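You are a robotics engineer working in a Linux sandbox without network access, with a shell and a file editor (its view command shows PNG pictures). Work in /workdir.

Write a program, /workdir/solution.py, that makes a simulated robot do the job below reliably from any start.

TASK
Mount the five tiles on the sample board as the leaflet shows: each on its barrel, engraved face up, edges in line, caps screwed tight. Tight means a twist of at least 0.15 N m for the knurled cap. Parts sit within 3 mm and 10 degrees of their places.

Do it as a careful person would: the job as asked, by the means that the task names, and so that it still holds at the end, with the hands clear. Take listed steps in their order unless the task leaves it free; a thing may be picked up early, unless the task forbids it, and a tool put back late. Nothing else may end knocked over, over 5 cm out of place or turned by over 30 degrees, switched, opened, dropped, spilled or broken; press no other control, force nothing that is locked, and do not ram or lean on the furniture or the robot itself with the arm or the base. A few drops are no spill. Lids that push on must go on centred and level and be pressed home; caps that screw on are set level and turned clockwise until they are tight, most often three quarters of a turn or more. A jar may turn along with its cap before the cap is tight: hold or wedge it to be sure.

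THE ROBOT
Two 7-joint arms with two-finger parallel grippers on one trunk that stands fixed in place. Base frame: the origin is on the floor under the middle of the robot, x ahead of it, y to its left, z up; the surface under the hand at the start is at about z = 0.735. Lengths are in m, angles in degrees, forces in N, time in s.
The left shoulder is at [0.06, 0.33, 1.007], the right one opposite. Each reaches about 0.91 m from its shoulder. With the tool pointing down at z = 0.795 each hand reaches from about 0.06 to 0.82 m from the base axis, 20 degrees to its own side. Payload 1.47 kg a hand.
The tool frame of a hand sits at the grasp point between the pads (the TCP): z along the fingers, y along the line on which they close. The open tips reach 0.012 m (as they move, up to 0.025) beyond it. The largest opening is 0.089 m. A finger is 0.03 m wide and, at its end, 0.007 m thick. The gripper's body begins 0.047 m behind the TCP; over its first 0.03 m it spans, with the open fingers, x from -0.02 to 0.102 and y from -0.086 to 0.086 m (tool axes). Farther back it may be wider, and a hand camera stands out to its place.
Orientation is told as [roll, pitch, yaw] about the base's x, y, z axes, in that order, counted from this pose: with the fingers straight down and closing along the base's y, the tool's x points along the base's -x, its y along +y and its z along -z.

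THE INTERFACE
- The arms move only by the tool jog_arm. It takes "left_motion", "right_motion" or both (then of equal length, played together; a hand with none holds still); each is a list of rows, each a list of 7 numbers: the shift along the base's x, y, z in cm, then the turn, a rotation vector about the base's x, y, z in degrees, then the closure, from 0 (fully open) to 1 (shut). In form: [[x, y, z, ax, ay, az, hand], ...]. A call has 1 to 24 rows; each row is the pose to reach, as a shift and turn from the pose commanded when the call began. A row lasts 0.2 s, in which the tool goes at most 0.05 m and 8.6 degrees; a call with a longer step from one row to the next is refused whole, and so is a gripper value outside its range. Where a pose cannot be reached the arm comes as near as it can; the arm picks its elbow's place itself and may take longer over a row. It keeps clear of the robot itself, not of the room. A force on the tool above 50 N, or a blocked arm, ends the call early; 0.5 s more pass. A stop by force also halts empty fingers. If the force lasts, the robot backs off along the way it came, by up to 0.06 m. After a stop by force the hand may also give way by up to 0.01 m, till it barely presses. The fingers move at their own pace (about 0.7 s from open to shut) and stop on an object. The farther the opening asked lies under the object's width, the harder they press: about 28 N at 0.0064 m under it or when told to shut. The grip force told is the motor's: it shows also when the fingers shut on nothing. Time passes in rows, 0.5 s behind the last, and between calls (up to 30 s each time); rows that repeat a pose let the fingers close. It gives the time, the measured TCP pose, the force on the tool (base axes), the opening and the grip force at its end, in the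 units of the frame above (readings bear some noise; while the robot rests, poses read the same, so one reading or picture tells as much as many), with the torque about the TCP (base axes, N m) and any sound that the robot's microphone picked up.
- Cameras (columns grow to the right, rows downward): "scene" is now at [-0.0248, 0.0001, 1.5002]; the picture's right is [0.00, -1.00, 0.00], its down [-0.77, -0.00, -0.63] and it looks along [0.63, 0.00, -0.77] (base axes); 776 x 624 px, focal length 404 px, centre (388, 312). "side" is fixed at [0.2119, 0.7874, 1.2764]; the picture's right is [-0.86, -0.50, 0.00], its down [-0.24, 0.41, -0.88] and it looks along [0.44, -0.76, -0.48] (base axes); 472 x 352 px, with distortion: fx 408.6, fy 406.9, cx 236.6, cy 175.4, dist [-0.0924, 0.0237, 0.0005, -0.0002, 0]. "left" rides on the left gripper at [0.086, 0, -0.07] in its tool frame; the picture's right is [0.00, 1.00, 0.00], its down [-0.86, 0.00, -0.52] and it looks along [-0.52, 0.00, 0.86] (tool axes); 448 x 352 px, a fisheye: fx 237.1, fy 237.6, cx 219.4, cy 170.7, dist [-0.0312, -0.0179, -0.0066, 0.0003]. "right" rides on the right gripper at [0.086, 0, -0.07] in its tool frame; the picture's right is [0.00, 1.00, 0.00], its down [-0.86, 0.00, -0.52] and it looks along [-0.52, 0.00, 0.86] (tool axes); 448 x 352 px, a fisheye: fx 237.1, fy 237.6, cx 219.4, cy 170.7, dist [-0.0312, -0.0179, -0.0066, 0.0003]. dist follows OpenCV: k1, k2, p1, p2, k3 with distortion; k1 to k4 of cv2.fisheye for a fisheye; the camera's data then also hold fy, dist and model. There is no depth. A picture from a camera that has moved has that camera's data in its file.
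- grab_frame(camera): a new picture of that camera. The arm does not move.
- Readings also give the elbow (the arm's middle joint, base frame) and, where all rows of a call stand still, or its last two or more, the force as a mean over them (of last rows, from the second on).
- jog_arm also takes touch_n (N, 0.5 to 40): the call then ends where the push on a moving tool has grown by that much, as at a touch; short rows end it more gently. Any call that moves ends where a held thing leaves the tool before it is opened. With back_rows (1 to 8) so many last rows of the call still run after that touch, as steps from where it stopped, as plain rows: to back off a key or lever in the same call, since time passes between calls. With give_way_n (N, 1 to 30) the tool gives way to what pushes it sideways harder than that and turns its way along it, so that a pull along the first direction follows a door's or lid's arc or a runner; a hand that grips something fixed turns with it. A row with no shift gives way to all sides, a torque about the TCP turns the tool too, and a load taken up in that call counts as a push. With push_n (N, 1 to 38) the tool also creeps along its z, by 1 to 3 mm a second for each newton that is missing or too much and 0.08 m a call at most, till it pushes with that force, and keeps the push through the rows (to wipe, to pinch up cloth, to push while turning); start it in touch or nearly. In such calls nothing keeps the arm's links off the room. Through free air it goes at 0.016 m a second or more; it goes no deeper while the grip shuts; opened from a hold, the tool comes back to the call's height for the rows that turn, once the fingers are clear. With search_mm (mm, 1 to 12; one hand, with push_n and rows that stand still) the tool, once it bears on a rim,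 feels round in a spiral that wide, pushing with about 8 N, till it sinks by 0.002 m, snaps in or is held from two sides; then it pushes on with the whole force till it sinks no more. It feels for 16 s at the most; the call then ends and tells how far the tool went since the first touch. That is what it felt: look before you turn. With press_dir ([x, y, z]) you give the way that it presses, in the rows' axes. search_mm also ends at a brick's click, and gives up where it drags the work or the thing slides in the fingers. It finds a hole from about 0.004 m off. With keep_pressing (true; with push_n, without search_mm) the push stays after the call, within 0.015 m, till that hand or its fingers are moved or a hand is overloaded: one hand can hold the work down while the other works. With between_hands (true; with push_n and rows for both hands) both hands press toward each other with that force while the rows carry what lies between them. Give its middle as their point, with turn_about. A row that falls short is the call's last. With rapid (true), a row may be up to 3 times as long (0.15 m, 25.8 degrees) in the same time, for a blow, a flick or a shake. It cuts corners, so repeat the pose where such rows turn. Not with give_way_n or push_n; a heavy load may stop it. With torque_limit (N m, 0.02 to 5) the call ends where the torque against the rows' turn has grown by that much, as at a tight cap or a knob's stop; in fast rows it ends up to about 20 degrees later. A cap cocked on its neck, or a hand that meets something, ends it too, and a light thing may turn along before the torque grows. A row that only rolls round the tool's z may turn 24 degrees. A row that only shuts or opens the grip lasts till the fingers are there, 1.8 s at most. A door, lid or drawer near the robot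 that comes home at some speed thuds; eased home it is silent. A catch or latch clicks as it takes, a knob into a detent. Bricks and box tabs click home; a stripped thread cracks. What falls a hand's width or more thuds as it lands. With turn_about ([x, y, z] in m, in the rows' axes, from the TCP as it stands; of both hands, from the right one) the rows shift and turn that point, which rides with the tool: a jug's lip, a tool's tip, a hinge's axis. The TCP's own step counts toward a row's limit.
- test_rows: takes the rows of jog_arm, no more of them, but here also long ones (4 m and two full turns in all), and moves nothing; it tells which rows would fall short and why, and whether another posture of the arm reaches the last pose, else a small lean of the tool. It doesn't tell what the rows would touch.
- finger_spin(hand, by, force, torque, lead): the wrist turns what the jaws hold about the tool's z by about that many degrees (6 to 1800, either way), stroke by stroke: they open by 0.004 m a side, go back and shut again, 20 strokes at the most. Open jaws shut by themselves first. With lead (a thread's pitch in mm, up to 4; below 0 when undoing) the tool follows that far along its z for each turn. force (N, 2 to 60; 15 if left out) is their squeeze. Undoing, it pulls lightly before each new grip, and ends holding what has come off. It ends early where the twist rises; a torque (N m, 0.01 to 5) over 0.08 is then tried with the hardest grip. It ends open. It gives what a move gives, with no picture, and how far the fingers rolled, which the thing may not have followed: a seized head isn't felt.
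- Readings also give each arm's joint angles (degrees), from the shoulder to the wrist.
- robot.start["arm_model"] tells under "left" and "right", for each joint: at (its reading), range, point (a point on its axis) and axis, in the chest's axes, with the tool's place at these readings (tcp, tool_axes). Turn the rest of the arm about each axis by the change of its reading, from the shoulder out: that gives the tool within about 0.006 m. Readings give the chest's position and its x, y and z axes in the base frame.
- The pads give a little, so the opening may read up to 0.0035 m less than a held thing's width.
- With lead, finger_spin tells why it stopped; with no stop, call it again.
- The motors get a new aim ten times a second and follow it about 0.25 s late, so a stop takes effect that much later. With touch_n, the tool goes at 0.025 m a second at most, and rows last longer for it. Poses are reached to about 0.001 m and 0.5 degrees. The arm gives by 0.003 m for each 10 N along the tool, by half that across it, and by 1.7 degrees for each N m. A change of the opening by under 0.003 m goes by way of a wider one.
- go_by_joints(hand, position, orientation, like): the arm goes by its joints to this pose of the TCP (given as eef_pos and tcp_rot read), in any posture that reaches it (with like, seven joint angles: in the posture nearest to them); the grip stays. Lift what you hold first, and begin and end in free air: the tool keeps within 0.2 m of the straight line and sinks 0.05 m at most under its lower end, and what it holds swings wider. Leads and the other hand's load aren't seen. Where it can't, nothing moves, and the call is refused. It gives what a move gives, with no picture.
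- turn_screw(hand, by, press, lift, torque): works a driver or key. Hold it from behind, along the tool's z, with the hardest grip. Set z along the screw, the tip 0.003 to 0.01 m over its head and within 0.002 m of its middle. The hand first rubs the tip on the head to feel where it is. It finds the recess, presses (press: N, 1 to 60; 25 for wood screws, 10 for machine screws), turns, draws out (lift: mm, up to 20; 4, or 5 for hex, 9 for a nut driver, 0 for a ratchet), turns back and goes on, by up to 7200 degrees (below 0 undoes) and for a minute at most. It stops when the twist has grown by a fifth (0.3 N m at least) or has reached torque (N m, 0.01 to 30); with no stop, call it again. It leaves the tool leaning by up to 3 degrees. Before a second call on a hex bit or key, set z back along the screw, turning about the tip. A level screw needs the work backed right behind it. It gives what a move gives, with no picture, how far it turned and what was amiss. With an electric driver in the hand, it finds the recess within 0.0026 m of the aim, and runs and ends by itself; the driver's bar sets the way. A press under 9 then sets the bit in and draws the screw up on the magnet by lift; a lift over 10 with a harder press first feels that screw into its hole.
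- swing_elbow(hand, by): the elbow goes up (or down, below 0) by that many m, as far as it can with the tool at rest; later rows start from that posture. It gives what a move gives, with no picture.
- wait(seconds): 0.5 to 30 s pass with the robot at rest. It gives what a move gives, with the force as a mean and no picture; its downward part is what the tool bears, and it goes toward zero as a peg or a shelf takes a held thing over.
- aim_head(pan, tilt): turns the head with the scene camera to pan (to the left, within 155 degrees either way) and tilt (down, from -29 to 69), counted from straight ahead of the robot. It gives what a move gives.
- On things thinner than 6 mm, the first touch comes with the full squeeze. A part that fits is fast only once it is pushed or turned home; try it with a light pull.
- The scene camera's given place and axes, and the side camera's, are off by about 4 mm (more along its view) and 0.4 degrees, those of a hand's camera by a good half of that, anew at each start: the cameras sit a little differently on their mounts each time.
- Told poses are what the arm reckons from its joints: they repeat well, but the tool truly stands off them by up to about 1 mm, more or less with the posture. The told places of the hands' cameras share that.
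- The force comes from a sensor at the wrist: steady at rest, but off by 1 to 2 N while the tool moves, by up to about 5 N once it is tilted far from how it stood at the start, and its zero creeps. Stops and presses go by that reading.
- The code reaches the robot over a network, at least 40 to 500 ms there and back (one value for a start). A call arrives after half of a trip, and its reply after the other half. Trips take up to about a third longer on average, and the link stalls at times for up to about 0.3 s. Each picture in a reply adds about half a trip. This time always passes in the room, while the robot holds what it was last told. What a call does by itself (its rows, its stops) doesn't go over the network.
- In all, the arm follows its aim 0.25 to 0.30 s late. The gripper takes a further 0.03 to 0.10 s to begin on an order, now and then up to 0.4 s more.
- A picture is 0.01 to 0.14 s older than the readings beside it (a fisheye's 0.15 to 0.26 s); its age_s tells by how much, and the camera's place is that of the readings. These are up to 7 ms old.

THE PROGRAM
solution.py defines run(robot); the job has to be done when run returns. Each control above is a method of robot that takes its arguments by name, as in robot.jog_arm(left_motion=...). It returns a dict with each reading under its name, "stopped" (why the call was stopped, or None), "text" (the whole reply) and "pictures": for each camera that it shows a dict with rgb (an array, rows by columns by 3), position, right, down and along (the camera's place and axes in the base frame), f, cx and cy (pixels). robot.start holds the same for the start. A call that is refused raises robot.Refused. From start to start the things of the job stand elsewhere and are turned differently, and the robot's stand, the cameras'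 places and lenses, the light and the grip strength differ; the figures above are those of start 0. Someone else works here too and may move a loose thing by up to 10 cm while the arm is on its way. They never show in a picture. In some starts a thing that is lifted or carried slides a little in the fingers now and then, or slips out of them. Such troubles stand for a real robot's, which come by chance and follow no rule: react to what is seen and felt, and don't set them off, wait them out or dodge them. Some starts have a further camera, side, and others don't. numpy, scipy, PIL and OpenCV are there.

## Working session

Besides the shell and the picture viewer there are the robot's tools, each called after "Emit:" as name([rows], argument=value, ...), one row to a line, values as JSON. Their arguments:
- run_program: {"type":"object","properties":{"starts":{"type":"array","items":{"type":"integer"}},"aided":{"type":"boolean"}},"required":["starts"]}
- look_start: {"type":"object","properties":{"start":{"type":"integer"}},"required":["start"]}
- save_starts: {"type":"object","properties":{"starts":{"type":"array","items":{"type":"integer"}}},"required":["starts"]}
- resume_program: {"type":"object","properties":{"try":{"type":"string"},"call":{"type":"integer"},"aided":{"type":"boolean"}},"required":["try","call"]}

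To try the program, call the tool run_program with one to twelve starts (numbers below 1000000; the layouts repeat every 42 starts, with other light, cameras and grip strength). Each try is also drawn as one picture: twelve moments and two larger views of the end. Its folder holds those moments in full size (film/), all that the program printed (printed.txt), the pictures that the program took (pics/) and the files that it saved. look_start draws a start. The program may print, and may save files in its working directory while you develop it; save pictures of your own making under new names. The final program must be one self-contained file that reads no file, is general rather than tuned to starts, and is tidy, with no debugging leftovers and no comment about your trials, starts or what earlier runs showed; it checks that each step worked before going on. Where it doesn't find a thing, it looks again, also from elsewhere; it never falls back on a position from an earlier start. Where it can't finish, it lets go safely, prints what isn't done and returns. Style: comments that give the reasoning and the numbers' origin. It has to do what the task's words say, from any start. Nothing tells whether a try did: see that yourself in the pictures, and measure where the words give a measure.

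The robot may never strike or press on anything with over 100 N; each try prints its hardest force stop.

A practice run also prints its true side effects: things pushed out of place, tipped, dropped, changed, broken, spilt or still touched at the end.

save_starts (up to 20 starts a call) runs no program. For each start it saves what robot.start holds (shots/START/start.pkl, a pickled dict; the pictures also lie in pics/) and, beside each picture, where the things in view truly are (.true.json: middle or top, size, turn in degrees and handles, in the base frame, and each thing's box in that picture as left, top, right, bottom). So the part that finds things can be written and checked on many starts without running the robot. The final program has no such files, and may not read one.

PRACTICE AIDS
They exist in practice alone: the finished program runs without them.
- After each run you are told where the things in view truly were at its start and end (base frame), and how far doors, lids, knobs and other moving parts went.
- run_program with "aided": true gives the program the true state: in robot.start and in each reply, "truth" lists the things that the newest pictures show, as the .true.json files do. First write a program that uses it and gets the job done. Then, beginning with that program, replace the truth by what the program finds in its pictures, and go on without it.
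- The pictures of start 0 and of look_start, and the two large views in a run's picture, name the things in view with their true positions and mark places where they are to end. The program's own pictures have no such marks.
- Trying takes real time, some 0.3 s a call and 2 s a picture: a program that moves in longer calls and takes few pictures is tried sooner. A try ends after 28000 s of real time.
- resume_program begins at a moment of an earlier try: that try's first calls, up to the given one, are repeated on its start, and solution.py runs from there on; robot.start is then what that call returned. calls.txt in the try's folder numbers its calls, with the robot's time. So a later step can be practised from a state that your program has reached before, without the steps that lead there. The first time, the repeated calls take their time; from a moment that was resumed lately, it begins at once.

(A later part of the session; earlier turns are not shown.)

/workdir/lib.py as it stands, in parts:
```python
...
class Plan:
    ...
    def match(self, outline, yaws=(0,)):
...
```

Emit:
run_program(starts=[106,93,129,131,133,137,128,126,132,138,140,141], aided=true)

```text
start 106: the program ran to its end; ended at 931 s after 658 calls; force stops 0; side effects: none; picture: runs/023_start106/film.png
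truly, at the start (base frame, m): grey sample board middle [0.608, 0.203, 0.763], turned -90.0 degrees; short barrel middle [0.684, 0.609, 0.742], turned 69.0 degrees; white tile middle [0.735, 0.27, 0.739], turned 120.0 degrees; tall barrel middle [0.451, 0.34, 0.749], turned -144.0 degrees; red tile middle [0.466, 0.505, 0.739], turned -60.0 degrees; short barrel middle [0.439, -0.211, 0.742], turned -141.0 degrees; beige tile middle [0.734, 0.042, 0.739], turned -165.0 degrees; tall barrel middle [0.53, -0.178, 0.749], turned -140.0 degrees; teal tile middle [0.684, 0.52, 0.739], turned 174.0 degrees; short barrel middle [0.55, -0.017, 0.742], turned -111.0 degrees; black tile middle [0.531, -0.089, 0.739], turned -164.0 degrees; knurled cap middle [0.384, 0.459, 0.742], turned -56.0 degrees; knurled cap middle [0.654, 0.446, 0.742], turned 80.0 degrees; knurled cap middle [0.717, -0.086, 0.742], turned -70.0 degrees; knurled cap middle [0.457, 0.233, 0.742], turned 169.0 degrees; knurled cap middle [0.472, 0.061, 0.742], turned -115.0 degrees
truly, at the end (base frame, m): grey sample board middle [0.605, 0.202, 0.763], turned -90.0 degrees; short barrel middle [0.596, 0.326, 0.756], turned 45.0 degrees; white tile middle [0.595, 0.326, 0.767], turned 150.0 degrees; tall barrel middle [0.631, 0.264, 0.763], turned -145.0 degrees; red tile middle [0.632, 0.263, 0.781], turned -90.0 degrees; short barrel middle [0.596, 0.078, 0.756], turned -87.0 degrees; beige tile middle [0.596, 0.201, 0.767], turned -150.0 degrees; tall barrel middle [0.632, 0.14, 0.763], turned -94.0 degrees; teal tile middle [0.632, 0.14, 0.781], turned 150.0 degrees; short barrel middle [0.596, 0.202, 0.756], turned -76.0 degrees; black tile middle [0.596, 0.078, 0.767], turned -150.0 degrees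; knurled cap middle [0.632, 0.264, 0.792], turned -104.0 degrees; knurled cap middle [0.595, 0.326, 0.778], turned 45.0 degrees; knurled cap middle [0.632, 0.14, 0.792], turned -58.0 degrees; knurled cap middle [0.596, 0.202, 0.778], turned 159.0 degrees; knurled cap middle [0.596, 0.078, 0.778], turned -102.0 degrees

start 93: the program ran to its end; ended at 1224 s after 771 calls; force stops 0; side effects: none; picture: runs/023_start93/film.png
truly, at the start (base frame, m): grey sample board middle [0.62, 0.053, 0.763], turned -8.0 degrees; short barrel middle [0.592, 0.444, 0.742], turned -86.0 degrees; white tile middle [0.602, 0.206, 0.739], turned -17.0 degrees; tall barrel middle [0.561, 0.516, 0.749], turned -152.0 degrees; red tile middle [0.655, 0.329, 0.739], turned -144.0 degrees; short barrel middle [0.626, -0.078, 0.742], turned -133.0 degrees; beige tile middle [0.682, -0.438, 0.739], turned 115.0 degrees; tall barrel middle [0.642, -0.156, 0.749], turned 23.0 degrees; teal tile middle [0.48, 0.246, 0.739], turned 44.0 degrees; short barrel middle [0.536, -0.245, 0.742], turned -2.0 degrees; black tile middle [0.775, -0.086, 0.739], turned 7.0 degrees; knurled cap middle [0.527, 0.401, 0.742], turned 77.0 degrees; knurled cap middle [0.649, 0.543, 0.742], turned -155.0 degrees; knurled cap middle [0.559, -0.304, 0.742], turned 117.0 degrees; knurled cap middle [0.756, -0.192, 0.742], turned -31.0 degrees; knurled cap middle [0.842, -0.179, 0.742], turned 112.0 degrees
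truly, at the end (base frame, m): grey sample board middle [0.612, 0.055, 0.763], turned -8.0 degrees; short barrel middle [0.611, 0.046, 0.756], turned 163.0 degrees; white tile middle [0.488, 0.064, 0.767], turned -68.0 degrees; tall barrel middle [0.555, 0.09, 0.763], turned 89.0 degrees; red tile middle [0.555, 0.09, 0.781], turned 172.0 degrees; short barrel middle [0.489, 0.063, 0.756], turned 163.0 degrees; beige tile middle [0.611, 0.046, 0.767], turned 172.0 degrees; tall barrel middle [0.677, 0.072, 0.763], turned -30.0 degrees; teal tile middle [0.678, 0.072, 0.781], turned -8.0 degrees; short barrel middle [0.734, 0.028, 0.756], turned -21.0 degrees; black tile middle [0.734, 0.029, 0.767], turned -8.0 degrees; knurled cap middle [0.488, 0.064, 0.778], turned 131.0 degrees; knurled cap middle [0.611, 0.046, 0.778], turned -108.0 degrees; knurled cap middle [0.678, 0.073, 0.792], turned -128.0 degrees; knurled cap middle [0.555, 0.09, 0.792], turned 15.0 degrees; knurled cap middle [0.734, 0.028, 0.778], turned 173.0 degrees

start 129: the program ran to its end; ended at 852 s after 531 calls; force stops 0; side effects: none; picture: runs/023_start129/film.png
truly, at the start (base frame, m): grey sample board middle [0.507, 0.095, 0.763], turned -86.0 degrees; short barrel middle [0.473, 0.364, 0.742], turned -70.0 degrees; white tile middle [0.438, 0.537, 0.739], turned 5.0 degrees; tall barrel middle [0.486, 0.458, 0.749], turned 137.0 degrees; red tile middle [0.66, 0.413, 0.739], turned 122.0 degrees; short barrel middle [0.367, -0.146, 0.742], turned 85.0 degrees; beige tile middle [0.526, -0.401, 0.739], turned -140.0 degrees; tall barrel middle [0.387, 0.019, 0.749], turned 80.0 degrees; teal tile middle [0.351, 0.122, 0.739], turned -81.0 degrees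; short barrel middle [0.32, -0.154, 0.742], turned 164.0 degrees; black tile middle [0.538, -0.234, 0.739], turned 173.0 degrees; knurled cap middle [0.351, 0.194, 0.742], turned 178.0 degrees; knurled cap middle [0.479, 0.317, 0.742], turned 163.0 degrees; knurled cap middle [0.456, -0.323, 0.742], turned -95.0 degrees; knurled cap middle [0.407, -0.339, 0.742], turned 16.0 degrees; knurled cap middle [0.504, -0.17, 0.742], turned 21.0 degrees
truly, at the end (base frame, m): grey sample board middle [0.506, 0.095, 0.763], turned -85.0 degrees; short barrel middle [0.488, 0.218, 0.756], turned -20.0 degrees; white tile middle [0.488, 0.218, 0.767], turned -26.0 degrees; tall barrel middle [0.538, 0.035, 0.763], turned 149.0 degrees; red tile middle [0.528, 0.159, 0.781], turned 95.0 degrees; short barrel middle [0.497, 0.095, 0.756], turned 44.0 degrees; beige tile middle [0.497, 0.095, 0.767], turned -141.0 degrees; tall barrel middle [0.529, 0.159, 0.763], turned 128.0 degrees; teal tile middle [0.538, 0.035, 0.781], turned -26.0 degrees; short barrel middle [0.507, -0.03, 0.756], turned -132.0 degrees; black tile middle [0.507, -0.03, 0.767], turned -146.0 degrees; knurled cap middle [0.5, 0.394, 0.742], turned 174.0 degrees; knurled cap middle [0.479, 0.317, 0.742], turned 163.0 degrees; knurled cap middle [0.456, -0.323, 0.742], turned -95.0 degrees; knurled cap middle [0.407, -0.339, 0.742], turned 16.0 degrees; knurled cap middle [0.504, -0.17, 0.742], turned 21.0 degrees

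start 131: the program ran to its end; ended at 413 s after 268 calls; force stops 0; side effects: none; picture: runs/023_start131/film.png
truly, at the start (base frame, m): grey sample board middle [0.589, 0.154, 0.763], turned -85.0 degrees; short barrel middle [0.552, 0.374, 0.742], turned 17.0 degrees; white tile middle [0.734, 0.173, 0.739], turned 95.0 degrees; tall barrel middle [0.47, 0.459, 0.749], turned 23.0 degrees; red tile middle [0.779, 0.428, 0.739], turned 134.0 degrees; short barrel middle [0.447, 0.059, 0.742], turned 66.0 degrees; beige tile middle [0.524, -0.288, 0.739], turned -104.0 degrees; tall barrel middle [0.71, -0.04, 0.749], turned 37.0 degrees; teal tile middle [0.621, 0.463, 0.739], turned 101.0 degrees; short barrel middle [0.601, -0.205, 0.742], turned -129.0 degrees; black tile middle [0.48, -0.095, 0.739], turned 39.0 degrees; knurled cap middle [0.621, 0.621, 0.742], turned 63.0 degrees; knurled cap middle [0.717, 0.249, 0.742], turned 13.0 degrees; knurled cap middle [0.783, 0.11, 0.742], turned -178.0 degrees; knurled cap middle [0.758, -0.17, 0.742], turned 90.0 degrees; knurled cap middle [0.698, -0.163, 0.742], turned 123.0 degrees
truly, at the end (base frame, m):

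start 133: the program ran to its end; ended at 1314 s after 840 calls; force stops 0; side effects: none; picture: runs/023_start133/film.png
truly, at the start (base frame, m): grey sample board middle [0.546, 0.108, 0.763], turned -90.0 degrees; short barrel middle [0.725, 0.273, 0.742], turned 144.0 degrees; white tile middle [0.506, 0.436, 0.739], turned -166.0 degrees; tall barrel middle [0.772, 0.429, 0.749], turned -1.0 degrees; red tile middle [0.597, 0.438, 0.739], turned -76.0 degrees; short barrel middle [0.489, -0.375, 0.742], turned -87.0 degrees; beige tile middle [0.692, 0.006, 0.739], turned 125.0 degrees; tall barrel middle [0.681, -0.251, 0.749], turned 112.0 degrees; teal tile middle [0.686, 0.486, 0.739], turned -165.0 degrees; short barrel middle [0.519, -0.266, 0.742], turned 134.0 degrees; black tile middle [0.517, -0.196, 0.739], turned 88.0 degrees; knurled cap middle [0.438, 0.337, 0.742], turned -161.0 degrees; knurled cap middle [0.421, 0.107, 0.742], turned -176.0 degrees; knurled cap middle [0.373, -0.364, 0.742], turned 6.0 degrees; knurled cap middle [0.61, -0.379, 0.742], turned 70.0 degrees; knurled cap middle [0.367, -0.103, 0.742], turned -179.0 degrees
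truly, at the end (base frame, m): grey sample board middle [0.546, 0.108, 0.763], turned -89.0 degrees; short barrel middle [0.537, 0.232, 0.756], turned -163.0 degrees; white tile middle [0.536, 0.233, 0.767], turned 150.0 degrees; tall barrel middle [0.574, 0.047, 0.763], turned -9.0 degrees; red tile middle [0.573, 0.171, 0.781], turned 150.0 degrees; short barrel middle [0.538, -0.016, 0.756], turned -76.0 degrees; beige tile middle [0.538, 0.108, 0.767], turned 90.0 degrees; tall barrel middle [0.573, 0.171, 0.763], turned 67.0 degrees; teal tile middle [0.574, 0.046, 0.781], turned 151.0 degrees; short barrel middle [0.538, 0.108, 0.756], turned 146.0 degrees; black tile middle [0.538, -0.016, 0.767], turned 30.0 degrees; knurled cap middle [0.536, 0.232, 0.782], turned -170.0 degrees; knurled cap middle [0.434, 0.272, 0.742], turned -117.0 degrees; knurled cap middle [0.396, 0.085, 0.742], turned -140.0 degrees; knurled cap middle [0.539, -0.016, 0.782], turned 76.0 degrees; knurled cap middle [0.537, 0.108, 0.782], turned 133.0 degrees

start 137: the program ran to its end; ended at 1330 s after 783 calls; force stops 0; side effects: none; picture: runs/023_start137/film.png
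truly, at the start (base frame, m): grey sample board middle [0.541, 0.135, 0.763], turned -86.0 degrees; short barrel middle [0.529, 0.356, 0.742], turned 6.0 degrees; white tile middle [0.558, 0.469, 0.739], turned 75.0 degrees; tall barrel middle [0.811, 0.397, 0.749], turned -92.0 degrees; red tile middle [0.415, 0.431, 0.739], turned 17.0 degrees; short barrel middle [0.617, -0.156, 0.742], turned -89.0 degrees; beige tile middle [0.686, -0.077, 0.739], turned -18.0 degrees; tall barrel middle [0.377, -0.014, 0.749], turned -100.0 degrees; teal tile middle [0.461, 0.575, 0.739], turned -27.0 degrees; short barrel middle [0.465, -0.194, 0.742], turned -104.0 degrees; black tile middle [0.477, -0.123, 0.739], turned -109.0 degrees; knurled cap middle [0.368, 0.303, 0.742], turned 140.0 degrees; knurled cap middle [0.591, 0.58, 0.742], turned -33.0 degrees; knurled cap middle [0.4, 0.206, 0.742], turned -135.0 degrees; knurled cap middle [0.456, -0.381, 0.742], turned -120.0 degrees; knurled cap middle [0.389, 0.037, 0.742], turned -86.0 degrees
truly, at the end (base frame, m): grey sample board middle [0.541, 0.135, 0.763], turned -85.0 degrees; short barrel middle [0.522, 0.258, 0.756], turned 20.0 degrees; white tile middle [0.522, 0.258, 0.767], turned 35.0 degrees; tall barrel middle [0.573, 0.076, 0.763], turned -94.0 degrees; red tile middle [0.563, 0.199, 0.781], turned -26.0 degrees; short barrel middle [0.542, 0.011, 0.756], turned -101.0 degrees; beige tile middle [0.533, 0.135, 0.767], turned -85.0 degrees; tall barrel middle [0.563, 0.2, 0.763], turned -129.0 degrees; teal tile middle [0.573, 0.076, 0.781], turned -146.0 degrees; short barrel middle [0.532, 0.135, 0.756], turned -40.0 degrees; black tile middle [0.542, 0.011, 0.767], turned -85.0 degrees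; knurled cap middle [0.522, 0.258, 0.782], turned 149.0 degrees; knurled cap middle [0.563, 0.199, 0.796], turned 21.0 degrees; knurled cap middle [0.573, 0.076, 0.796], turned 172.0 degrees; knurled cap middle [0.543, 0.011, 0.782], turned -101.0 degrees; knurled cap middle [0.532, 0.135, 0.782], turned 146.0 degrees

start 128: the program ran to its end; ended at 474 s after 356 calls; force stops 0; side effects: hex barrel is still touched; picture: runs/023_start128/film.png
truly, at the start (base frame, m): grey sample board middle [0.647, 0.161, 0.763], turned -85.0 degrees; short barrel middle [0.459, 0.63, 0.742], turned 156.0 degrees; white tile middle [0.478, 0.119, 0.739], turned -9.0 degrees; tall barrel middle [0.68, 0.551, 0.749], turned -18.0 degrees; red tile middle [0.467, 0.281, 0.739], turned -119.0 degrees; short barrel middle [0.413, 0.018, 0.742], turned 65.0 degrees; beige tile middle [0.54, -0.122, 0.739], turned 118.0 degrees; tall barrel middle [0.463, -0.332, 0.749], turned 175.0 degrees; teal tile middle [0.485, 0.402, 0.739], turned -134.0 degrees; short barrel middle [0.511, 0.015, 0.742], turned -179.0 degrees; black tile middle [0.666, -0.237, 0.739], turned 55.0 degrees; knurled cap middle [0.373, 0.217, 0.742], turned -57.0 degrees; knurled cap middle [0.47, 0.484, 0.742], turned -97.0 degrees; knurled cap middle [0.393, 0.115, 0.742], turned 73.0 degrees; knurled cap middle [0.452, -0.225, 0.742], turned -156.0 degrees; knurled cap middle [0.491, -0.389, 0.742], turned 76.0 degrees
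truly, at the end (base frame, m): grey sample board middle [0.647, 0.161, 0.763], turned -85.0 degrees; short barrel middle [0.638, 0.159, 0.756], turned 95.0 degrees; white tile middle [0.48, 0.123, 0.739], turned -9.0 degrees; tall barrel middle [0.25, 0.519, 0.972], turned 97.0 degrees; red tile middle [0.467, 0.281, 0.739], turned -119.0 degrees; short barrel middle [0.482, 0.124, 0.75], turned 50.0 degrees; beige tile middle [0.54, -0.122, 0.739], turned 118.0 degrees; tall barrel middle [0.463, -0.332, 0.749], turned 175.0 degrees; teal tile middle [0.485, 0.402, 0.739], turned -134.0 degrees; short barrel middle [0.628, 0.283, 0.756], turned -139.0 degrees; black tile middle [0.666, -0.237, 0.739], turned 55.0 degrees; knurled cap middle [0.373, 0.217, 0.742], turned -57.0 degrees; knurled cap middle [0.47, 0.484, 0.742], turned -97.0 degrees; knurled cap middle [0.393, 0.115, 0.742], turned 73.0 degrees; knurled cap middle [0.452, -0.225, 0.742], turned -156.0 degrees; knurled cap middle [0.491, -0.389, 0.742], turned 76.0 degrees

start 126: the program ran to its end; ended at 2037 s after 1361 calls; force stops 0; side effects: none; picture: runs/023_start126/film.png
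truly, at the start (base frame, m): grey sample board middle [0.66, 0.08, 0.763], turned -90.0 degrees; short barrel middle [0.481, 0.322, 0.742], turned 103.0 degrees; white tile middle [0.698, 0.388, 0.739], turned 55.0 degrees; tall barrel middle [0.549, -0.056, 0.749], turned 36.0 degrees; red tile middle [0.79, 0.264, 0.739], turned 65.0 degrees; short barrel middle [0.867, -0.179, 0.742], turned -146.0 degrees; beige tile middle [0.619, -0.414, 0.739], turned 4.0 degrees; tall barrel middle [0.513, -0.215, 0.749], turned 22.0 degrees; teal tile middle [0.514, 0.188, 0.739], turned 82.0 degrees; short barrel middle [0.792, -0.2, 0.742], turned 135.0 degrees; black tile middle [0.712, -0.15, 0.739], turned -143.0 degrees; knurled cap middle [0.579, 0.295, 0.742], turned -139.0 degrees; knurled cap middle [0.543, 0.352, 0.742], turned -57.0 degrees; knurled cap middle [0.472, -0.29, 0.742], turned 14.0 degrees; knurled cap middle [0.511, 0.007, 0.742], turned 154.0 degrees; knurled cap middle [0.68, -0.348, 0.742], turned 178.0 degrees
truly, at the end (base frame, m): grey sample board middle [0.66, 0.079, 0.763], turned -90.0 degrees; short barrel middle [0.651, 0.204, 0.756], turned 104.0 degrees; white tile middle [0.651, 0.204, 0.767], turned 30.0 degrees; tall barrel middle [0.687, 0.142, 0.763], turned 73.0 degrees; red tile middle [0.687, 0.142, 0.781], turned 12.0 degrees; short barrel middle [0.651, -0.045, 0.756], turned 107.0 degrees; beige tile middle [0.651, 0.079, 0.767], turned 30.0 degrees; tall barrel middle [0.687, 0.017, 0.763], turned 84.0 degrees; teal tile middle [0.687, 0.017, 0.781], turned 89.0 degrees; short barrel middle [0.651, 0.079, 0.756], turned -167.0 degrees; black tile middle [0.65, -0.045, 0.767], turned 150.0 degrees; knurled cap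 middle [0.65, -0.044, 0.782], turned 174.0 degrees; knurled cap middle [0.651, 0.203, 0.782], turned -41.0 degrees; knurled cap middle [0.674, 0.12, 0.76], turned -32.0 degrees; knurled cap middle [0.651, 0.079, 0.782], turned 161.0 degrees; knurled cap middle [0.687, 0.141, 0.796], turned -120.0 degrees

start 132: the program ran to its end; ended at 2304 s after 1219 calls; force stops 0; side effects: hex cap on the floor; picture: runs/023_start132/film.png
truly, at the start (base frame, m): grey sample board middle [0.55, 0.151, 0.763], turned -95.0 degrees; short barrel middle [0.77, 0.165, 0.742], turned -86.0 degrees; white tile middle [0.818, 0.448, 0.739], turned -177.0 degrees; tall barrel middle [0.505, 0.593, 0.749], turned 73.0 degrees; red tile middle [0.612, 0.405, 0.739], turned 72.0 degrees; short barrel middle [0.645, -0.228, 0.742], turned 120.0 degrees; beige tile middle [0.742, -0.289, 0.739], turned -51.0 degrees; tall barrel middle [0.48, -0.129, 0.749], turned 15.0 degrees; teal tile middle [0.444, 0.429, 0.739], turned 148.0 degrees; short barrel middle [0.557, -0.161, 0.742], turned -114.0 degrees; black tile middle [0.804, -0.095, 0.739], turned -13.0 degrees; knurled cap middle [0.706, 0.289, 0.742], turned -14.0 degrees; knurled cap middle [0.736, 0.534, 0.742], turned -175.0 degrees; knurled cap middle [0.664, 0.066, 0.742], turned -43.0 degrees; knurled cap middle [0.567, -0.089, 0.742], turned 170.0 degrees; knurled cap middle [0.609, -0.1, 0.742], turned -83.0 degrees
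truly, at the end (base frame, m): grey sample board middle [0.549, 0.153, 0.763], turned -95.0 degrees; short barrel middle [0.53, 0.029, 0.756], turned -68.0 degrees; white tile middle [0.549, 0.277, 0.767], turned 146.0 degrees; tall barrel middle [0.57, 0.088, 0.763], turned 120.0 degrees; red tile middle [0.58, 0.212, 0.781], turned 26.0 degrees; short barrel middle [0.539, 0.153, 0.756], turned 26.0 degrees; beige tile middle [0.539, 0.153, 0.767], turned -35.0 degrees; tall barrel middle [0.581, 0.212, 0.763], turned 61.0 degrees; teal tile middle [0.571, 0.088, 0.781], turned 145.0 degrees; short barrel middle [0.549, 0.276, 0.756], turned -83.0 degrees; black tile middle [0.53, 0.029, 0.767], turned -36.0 degrees; knurled cap middle [0.53, 0.03, 0.782], turned 10.0 degrees; knurled cap middle [0.58, 0.212, 0.796], turned 158.0 degrees; knurled cap middle [0.549, 0.277, 0.782], turned -19.0 degrees; knurled cap middle [-0.313, 1.208, 0.011], turned -89.0 degrees; knurled cap middle [0.54, 0.153, 0.782], turned -50.0 degrees

start 138: the program ran to its end; ended at 641 s after 463 calls; force stops 0; side effects: hex tile is still touched; picture: runs/023_start138/film.png
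truly, at the start (base frame, m): grey sample board middle [0.467, 0.081, 0.763], turned -163.0 degrees; short barrel middle [0.641, 0.53, 0.742], turned 156.0 degrees; white tile middle [0.459, 0.501, 0.739], turned -150.0 degrees; tall barrel middle [0.456, 0.382, 0.749], turned 93.0 degrees; red tile middle [0.572, 0.488, 0.739], turned -167.0 degrees; short barrel middle [0.556, -0.228, 0.742], turned -168.0 degrees; beige tile middle [0.535, -0.376, 0.739], turned -74.0 degrees; tall barrel middle [0.424, -0.116, 0.749], turned -21.0 degrees; teal tile middle [0.426, 0.26, 0.739], turned 149.0 degrees; short barrel middle [0.64, -0.179, 0.742], turned -160.0 degrees; black tile middle [0.523, -0.119, 0.739], turned -1.0 degrees; knurled cap middle [0.658, 0.253, 0.742], turned 102.0 degrees; knurled cap middle [0.353, 0.333, 0.742], turned 117.0 degrees; knurled cap middle [0.319, -0.196, 0.742], turned -90.0 degrees; knurled cap middle [0.341, -0.089, 0.742], turned -65.0 degrees; knurled cap middle [0.607, -0.083, 0.742], turned 17.0 degrees
truly, at the end (base frame, m): grey sample board middle [0.467, 0.081, 0.763], turned -163.0 degrees; short barrel middle [0.584, 0.126, 0.756], turned 35.0 degrees; white tile middle [0.584, 0.126, 0.767], turned 136.0 degrees; tall barrel middle [0.416, 0.037, 0.763], turned 1.0 degrees; red tile middle [0.433, 0.393, 0.839], turned 106.0 degrees; short barrel middle [0.346, 0.054, 0.756], turned -73.0 degrees; beige tile middle [0.464, 0.09, 0.767], turned 18.0 degrees; tall barrel middle [0.534, 0.073, 0.763], turned 38.0 degrees; teal tile middle [0.426, 0.26, 0.739], turned 149.0 degrees; short barrel middle [0.465, 0.09, 0.756], turned -67.0 degrees; black tile middle [0.346, 0.055, 0.767], turned 76.0 degrees; knurled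 cap middle [0.658, 0.253, 0.742], turned 102.0 degrees; knurled cap middle [0.353, 0.329, 0.742], turned 118.0 degrees; knurled cap middle [0.319, -0.196, 0.742], turned -90.0 degrees; knurled cap middle [0.341, -0.089, 0.742], turned -65.0 degrees; knurled cap middle [0.607, -0.083, 0.742], turned 17.0 degrees

start 140: the program ran to its end; ended at 175 s after 132 calls; force stops 0; side effects: none; picture: runs/023_start140/film.png
truly, at the start (base frame, m): grey sample board middle [0.601, -0.003, 0.763], turned -95.0 degrees; short barrel middle [0.468, 0.31, 0.742], turned -82.0 degrees; white tile middle [0.608, 0.243, 0.739], turned 166.0 degrees; tall barrel middle [0.43, 0.107, 0.749], turned 102.0 degrees; red tile middle [0.559, 0.373, 0.739], turned -29.0 degrees; short barrel middle [0.484, -0.28, 0.742], turned 89.0 degrees; beige tile middle [0.773, -0.294, 0.739], turned -167.0 degrees; tall barrel middle [0.49, 0.011, 0.749], turned 96.0 degrees; teal tile middle [0.577, 0.518, 0.739], turned -93.0 degrees; short barrel middle [0.461, -0.368, 0.742], turned -4.0 degrees; black tile middle [0.645, -0.312, 0.739], turned -59.0 degrees; knurled cap middle [0.48, 0.423, 0.742], turned 151.0 degrees; knurled cap middle [0.696, 0.261, 0.742], turned 24.0 degrees; knurled cap middle [0.529, -0.453, 0.742], turned -62.0 degrees; knurled cap middle [0.546, -0.294, 0.742], turned 127.0 degrees; knurled cap middle [0.458, -0.086, 0.742], turned 34.0 degrees
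truly, at the end (base frame, m): grey sample board middle [0.601, -0.003, 0.763], turned -95.0 degrees; short barrel middle [0.47, 0.174, 0.742], turned -156.0 degrees; white tile middle [0.608, 0.243, 0.739], turned 166.0 degrees; tall barrel middle [0.43, 0.107, 0.749], turned 102.0 degrees; red tile middle [0.559, 0.373, 0.739], turned -29.0 degrees; short barrel middle [0.484, -0.28, 0.742], turned 89.0 degrees; beige tile middle [0.773, -0.294, 0.739], turned -167.0 degrees; tall barrel middle [0.49, 0.011, 0.749], turned 96.0 degrees; teal tile middle [0.577, 0.518, 0.739], turned -93.0 degrees; short barrel middle [0.461, -0.368, 0.742], turned -4.0 degrees; black tile middle [0.645, -0.312, 0.739], turned -59.0 degrees; knurled cap middle [0.48, 0.423, 0.742], turned 151.0 degrees; knurled cap middle [0.696, 0.261, 0.742], turned 24.0 degrees; knurled cap middle [0.529, -0.453, 0.742], turned -62.0 degrees; knurled cap middle [0.546, -0.294, 0.742], turned 127.0 degrees; knurled cap middle [0.458, -0.086, 0.742], turned 34.0 degrees

start 141: the program ran to its end; ended at 707 s after 501 calls; force stops 0; side effects: none; picture: runs/023_start141/film.png
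truly, at the start (base frame, m): grey sample board middle [0.679, 0.111, 0.763], turned -92.0 degrees; short barrel middle [0.614, 0.335, 0.742], turned -108.0 degrees; white tile middle [0.544, 0.206, 0.739], turned 33.0 degrees; tall barrel middle [0.62, 0.503, 0.749], turned -55.0 degrees; red tile middle [0.878, 0.337, 0.739], turned -57.0 degrees; short barrel middle [0.548, -0.128, 0.742], turned 97.0 degrees; beige tile middle [0.631, -0.436, 0.739], turned 47.0 degrees; tall barrel middle [0.539, 0.082, 0.749], turned -65.0 degrees; teal tile middle [0.484, 0.391, 0.739], turned 106.0 degrees; short barrel middle [0.657, -0.293, 0.742], turned -138.0 degrees; black tile middle [0.764, -0.311, 0.739], turned -76.0 degrees; knurled cap middle [0.665, 0.597, 0.742], turned -44.0 degrees; knurled cap middle [0.466, 0.295, 0.742], turned 73.0 degrees; knurled cap middle [0.595, -0.342, 0.742], turned 96.0 degrees; knurled cap middle [0.541, -0.211, 0.742], turned 8.0 degrees; knurled cap middle [0.599, -0.251, 0.742], turned -117.0 degrees
truly, at the end (base frame, m): grey sample board middle [0.679, 0.111, 0.763], turned -92.0 degrees; short barrel middle [0.675, 0.235, 0.756], turned 78.0 degrees; white tile middle [0.675, 0.236, 0.767], turned -32.0 degrees; tall barrel middle [0.702, 0.048, 0.763], turned -146.0 degrees; red tile middle [0.878, 0.337, 0.739], turned -57.0 degrees; short barrel middle [0.67, 0.112, 0.756], turned 133.0 degrees; beige tile middle [0.483, -0.296, 0.739], turned -176.0 degrees; tall barrel middle [0.709, 0.172, 0.763], turned -60.0 degrees; teal tile middle [0.484, 0.391, 0.739], turned 106.0 degrees; short barrel middle [0.664, -0.012, 0.756], turned -144.0 degrees; black tile middle [0.764, -0.311, 0.739], turned -76.0 degrees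; knurled cap middle [0.665, 0.597, 0.742], turned -44.0 degrees; knurled cap middle [0.466, 0.295, 0.742], turned 73.0 degrees; knurled cap middle [0.595, -0.342, 0.742], turned 96.0 degrees; knurled cap middle [0.541, -0.211, 0.742], turned 8.0 degrees; knurled cap middle [0.599, -0.251, 0.742], turned -117.0 degrees
```

```bash
cd /workdir; cat > dev/ev.sh <<'E'
#!/bin/sh
# events of a run: ev.sh RUN [from-time] [to-time]
grep -v '^   \.' /workdir/runs/$1/printed.txt | grep -v -E '^[0-9.]+ (track|SEAT|SEEN|INSERT|STEP|turn|look|pick|EXAMINE|calib|stock)|^Setback|  round|  tile |^ *$' | awk -v a=${2:-0} -v b=${3:-99999} '!(/stray/ && match($0,/score [0-9.]+/) && substr($0,RSTART+6,RLENGTH-6)+0<0.42) && (!($1+0>0) || ($1+0>=a && $1+0<=b))' | cut -c1-${W:-175}
E
for s in 129 131 133 140; do echo "== $s"; sh dev/ev.sh 023_start$s | tail -22; done
```

```text
== 129
618.5 GRASP left teal [0.4481 0.0217] 0.750 [0.0000 0.0000 1.0000] swing 16.233 lean 0 width 0.054 gap 0.014
635.4 put down teal [0.3750 -0.1300] lean 0 above 2.464
690.1 DROPPED cap t 0.774 (((0.434, 0.212, 0.756), 180))
690.1 SETBACK the cap has slipped out of the fingers
709.9   stray cap score 0.727 [0.4346 0.2124 0.7560] [115.20 0.00 -1.93]
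709.9 GRASP left cap [0.4346 0.2124] 0.749 [0.0000 0.0000 1.0000] swing 17.433 lean 0 width 0.022 gap 0.012
726.0 put down cap [0.5550 0.3350] lean 0 above 1.733
734.8 GRASP left cap [0.5536 0.3343] 0.735 [-0.0000 -0.0000 -1.0000] swing -0.496 lean -10 width 0.022 gap 0.028
751.6 put down cap [0.5550 0.3350] lean 70 above 3.965
767.0   stray cap score 0.515 [0.5472 0.3350 0.7479] [181.64 90.00 15.28]
767.0 GRASP left cap [0.5472 0.3350] 0.738 [0.9996 0.0285 -0.0000] swing 1.042 lean -10 width 0.022 gap 0.031
785.3 put down cap [0.5550 0.3350] lean 70 above 17.863
785.3 SETBACK something lies on the spot
793.2 put down cap [0.5100 0.3950] lean 70 above 2.163
804.4 SETBACK the left arm fell short
812.8 SETBACK the left arm fell short
821.2 SETBACK the left arm fell short
829.7 SETBACK the left arm fell short
836.9 SETBACK the left arm fell short
844.1 SETBACK the left arm fell short
851.4 SETBACK the left arm fell short
Not done: cap on the white tile's stud, cap on the beige tile's stud, cap on the black tile's stud, cap on the red tile's stud, cap on the teal tile's stud
== 131
DROP MODE {('short barrel', 'black'), ('white', 'white'), ('cap', 'beige'), ('cap', 'white'), ('cap', 'red'), ('tall barrel', 'teal'), ('red', 'red')}
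126.6 DROPPED short barrel t 0.600 (((0.576, -0.097, 0.747), 90))
126.6 SETBACK the short barrel has slipped out of the fingers
147.6   stray short barrel score 0.619 [0.5761 -0.0985 0.7473] [262.03 90.00 67.52]
147.6 GRASP right short barrel [0.5761 -0.0985] 0.737 [0.1386 0.9903 -0.0000] swing 57.871 lean -10 width 0.024 gap 0.016
165.7 put down short barrel [0.5700 -0.1300] lean 70 above 1.177
215.3 SEARCH sink 28.996 err [-1.63 1.09] relative [-1.52 1.24]
282.9 SETBACK the fingers did not close on the tall barrel
316.8 DROPPED tall barrel t 1 (((0.550, 0.049, 0.761), 90))
316.8 SETBACK the tall barrel has slipped out of the fingers
339.6   stray tall barrel score 0.642 [0.5497 0.0478 0.7620] [315.33 90.00 45.34]
339.6 GRASP left tall barrel [0.5497 0.0478] 0.752 [0.7112 -0.7030 0.0000] swing -14.710 lean -10 width 0.024 gap 0.009
355.5 put down tall barrel [0.4650 0.0500] lean 70 above 9.384
359.3 SETBACK it found no way there; nothing moved
369.1 SETBACK the left arm fell short
376.9 SETBACK the left arm fell short
384.9 SETBACK the left arm fell short
392.7 SETBACK the left arm fell short
399.4 SETBACK the left arm fell short
406.0 SETBACK the left arm fell short
412.7 SETBACK the left arm fell short
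Not done: tall barrel on the teal tile's stud, white on the white tile's stud, beige on the beige tile's stud, black on the black tile's stud, red on the red tile's stud, teal
== 133
901.4 DROPPED cap t 0.038 (((0.439, 0.336, 0.742), 0))
901.4 SETBACK the cap has slipped out of the fingers
987.8 DROPPED cap t 0.219 (((0.434, 0.272, 0.742), 0))
987.8 SETBACK the cap has slipped out of the fingers
1119.0 put down cap [0.4050 -0.2800] lean 0 above 1.633
1143.5 DROPPED cap t 1 (((0.504, 0.170, 0.760), 90))
1143.5 SETBACK the cap has slipped out of the fingers
1200.3   stray cap score 0.427 [0.5043 0.1690 0.7605] [180.31 90.00 6.17]
1200.3 GRASP left cap [0.5043 0.1690] 0.750 [-1.0000 -0.0054 0.0000] swing 20.232 lean 0 width 0.022 gap 0.009
1217.5 put down cap [0.4050 0.0800] lean 0 above 3.342
1227.3   stray cap score 0.561 [0.4089 0.0792 0.7462] [242.99 90.00 96.41]
1227.3 GRASP left cap [0.4089 0.0792] 0.736 [-0.4542 -0.8909 0.0000] swing -81.307 lean -10 width 0.022 gap 0.035
1249.1 put down cap [0.4050 0.0800] lean 70 above 0.363
1258.7 SETBACK the left arm fell short
1266.9 SETBACK the left arm fell short
1275.3 SETBACK the left arm fell short
1283.6 SETBACK the left arm fell short
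1291.9 SETBACK the left arm fell short
1299.0 SETBACK the left arm fell short
1306.2 SETBACK the left arm fell short
1313.4 SETBACK the left arm fell short
Not done: cap on the red tile's stud, cap on the teal tile's stud
== 140
DROP MODE {('cap', 'white'), ('cap', 'red'), ('cap', 'beige'), ('tall barrel', 'teal'), ('black', 'black'), ('short barrel', 'white'), ('teal', 'teal')}
63.2 DROPPED short barrel t 0.865 (((0.537, 0.167, 0.747), 90))
63.2 SETBACK the short barrel has slipped out of the fingers
80.0   stray short barrel score 0.534 [0.5371 0.1667 0.7462] [131.20 90.00 66.11]
80.0 GRASP left short barrel [0.5371 0.1667] 0.736 [0.6586 -0.7525 -0.0000] swing -29.904 lean 0 width 0.024 gap 0.004
95.3 put down short barrel [0.4800 0.1700] lean 0 above 2.964
101.4   stray short barrel score 0.608 [0.4801 0.1700 0.7456] [159.13 90.00 27.14]
101.4 GRASP left short barrel [0.4801 0.1700] 0.736 [0.9344 -0.3563 0.0000] swing -0.022 lean -10 width 0.024 gap 0.016
117.5 put down short barrel [0.4800 0.1700] lean 70 above 0.876
128.7 SETBACK the left arm fell short
135.7 SETBACK the left arm fell short
142.7 SETBACK the left arm fell short
149.7 SETBACK the left arm fell short
156.8 SETBACK the left arm fell short
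162.8 SETBACK the left arm fell short
168.8 SETBACK the left arm fell short
175.0 SETBACK the left arm fell short
Not done: short barrel on the white tile's stud, short barrel on the beige tile's stud, short barrel on the black tile's stud, tall barrel on the red tile's stud, tall barrel 
```

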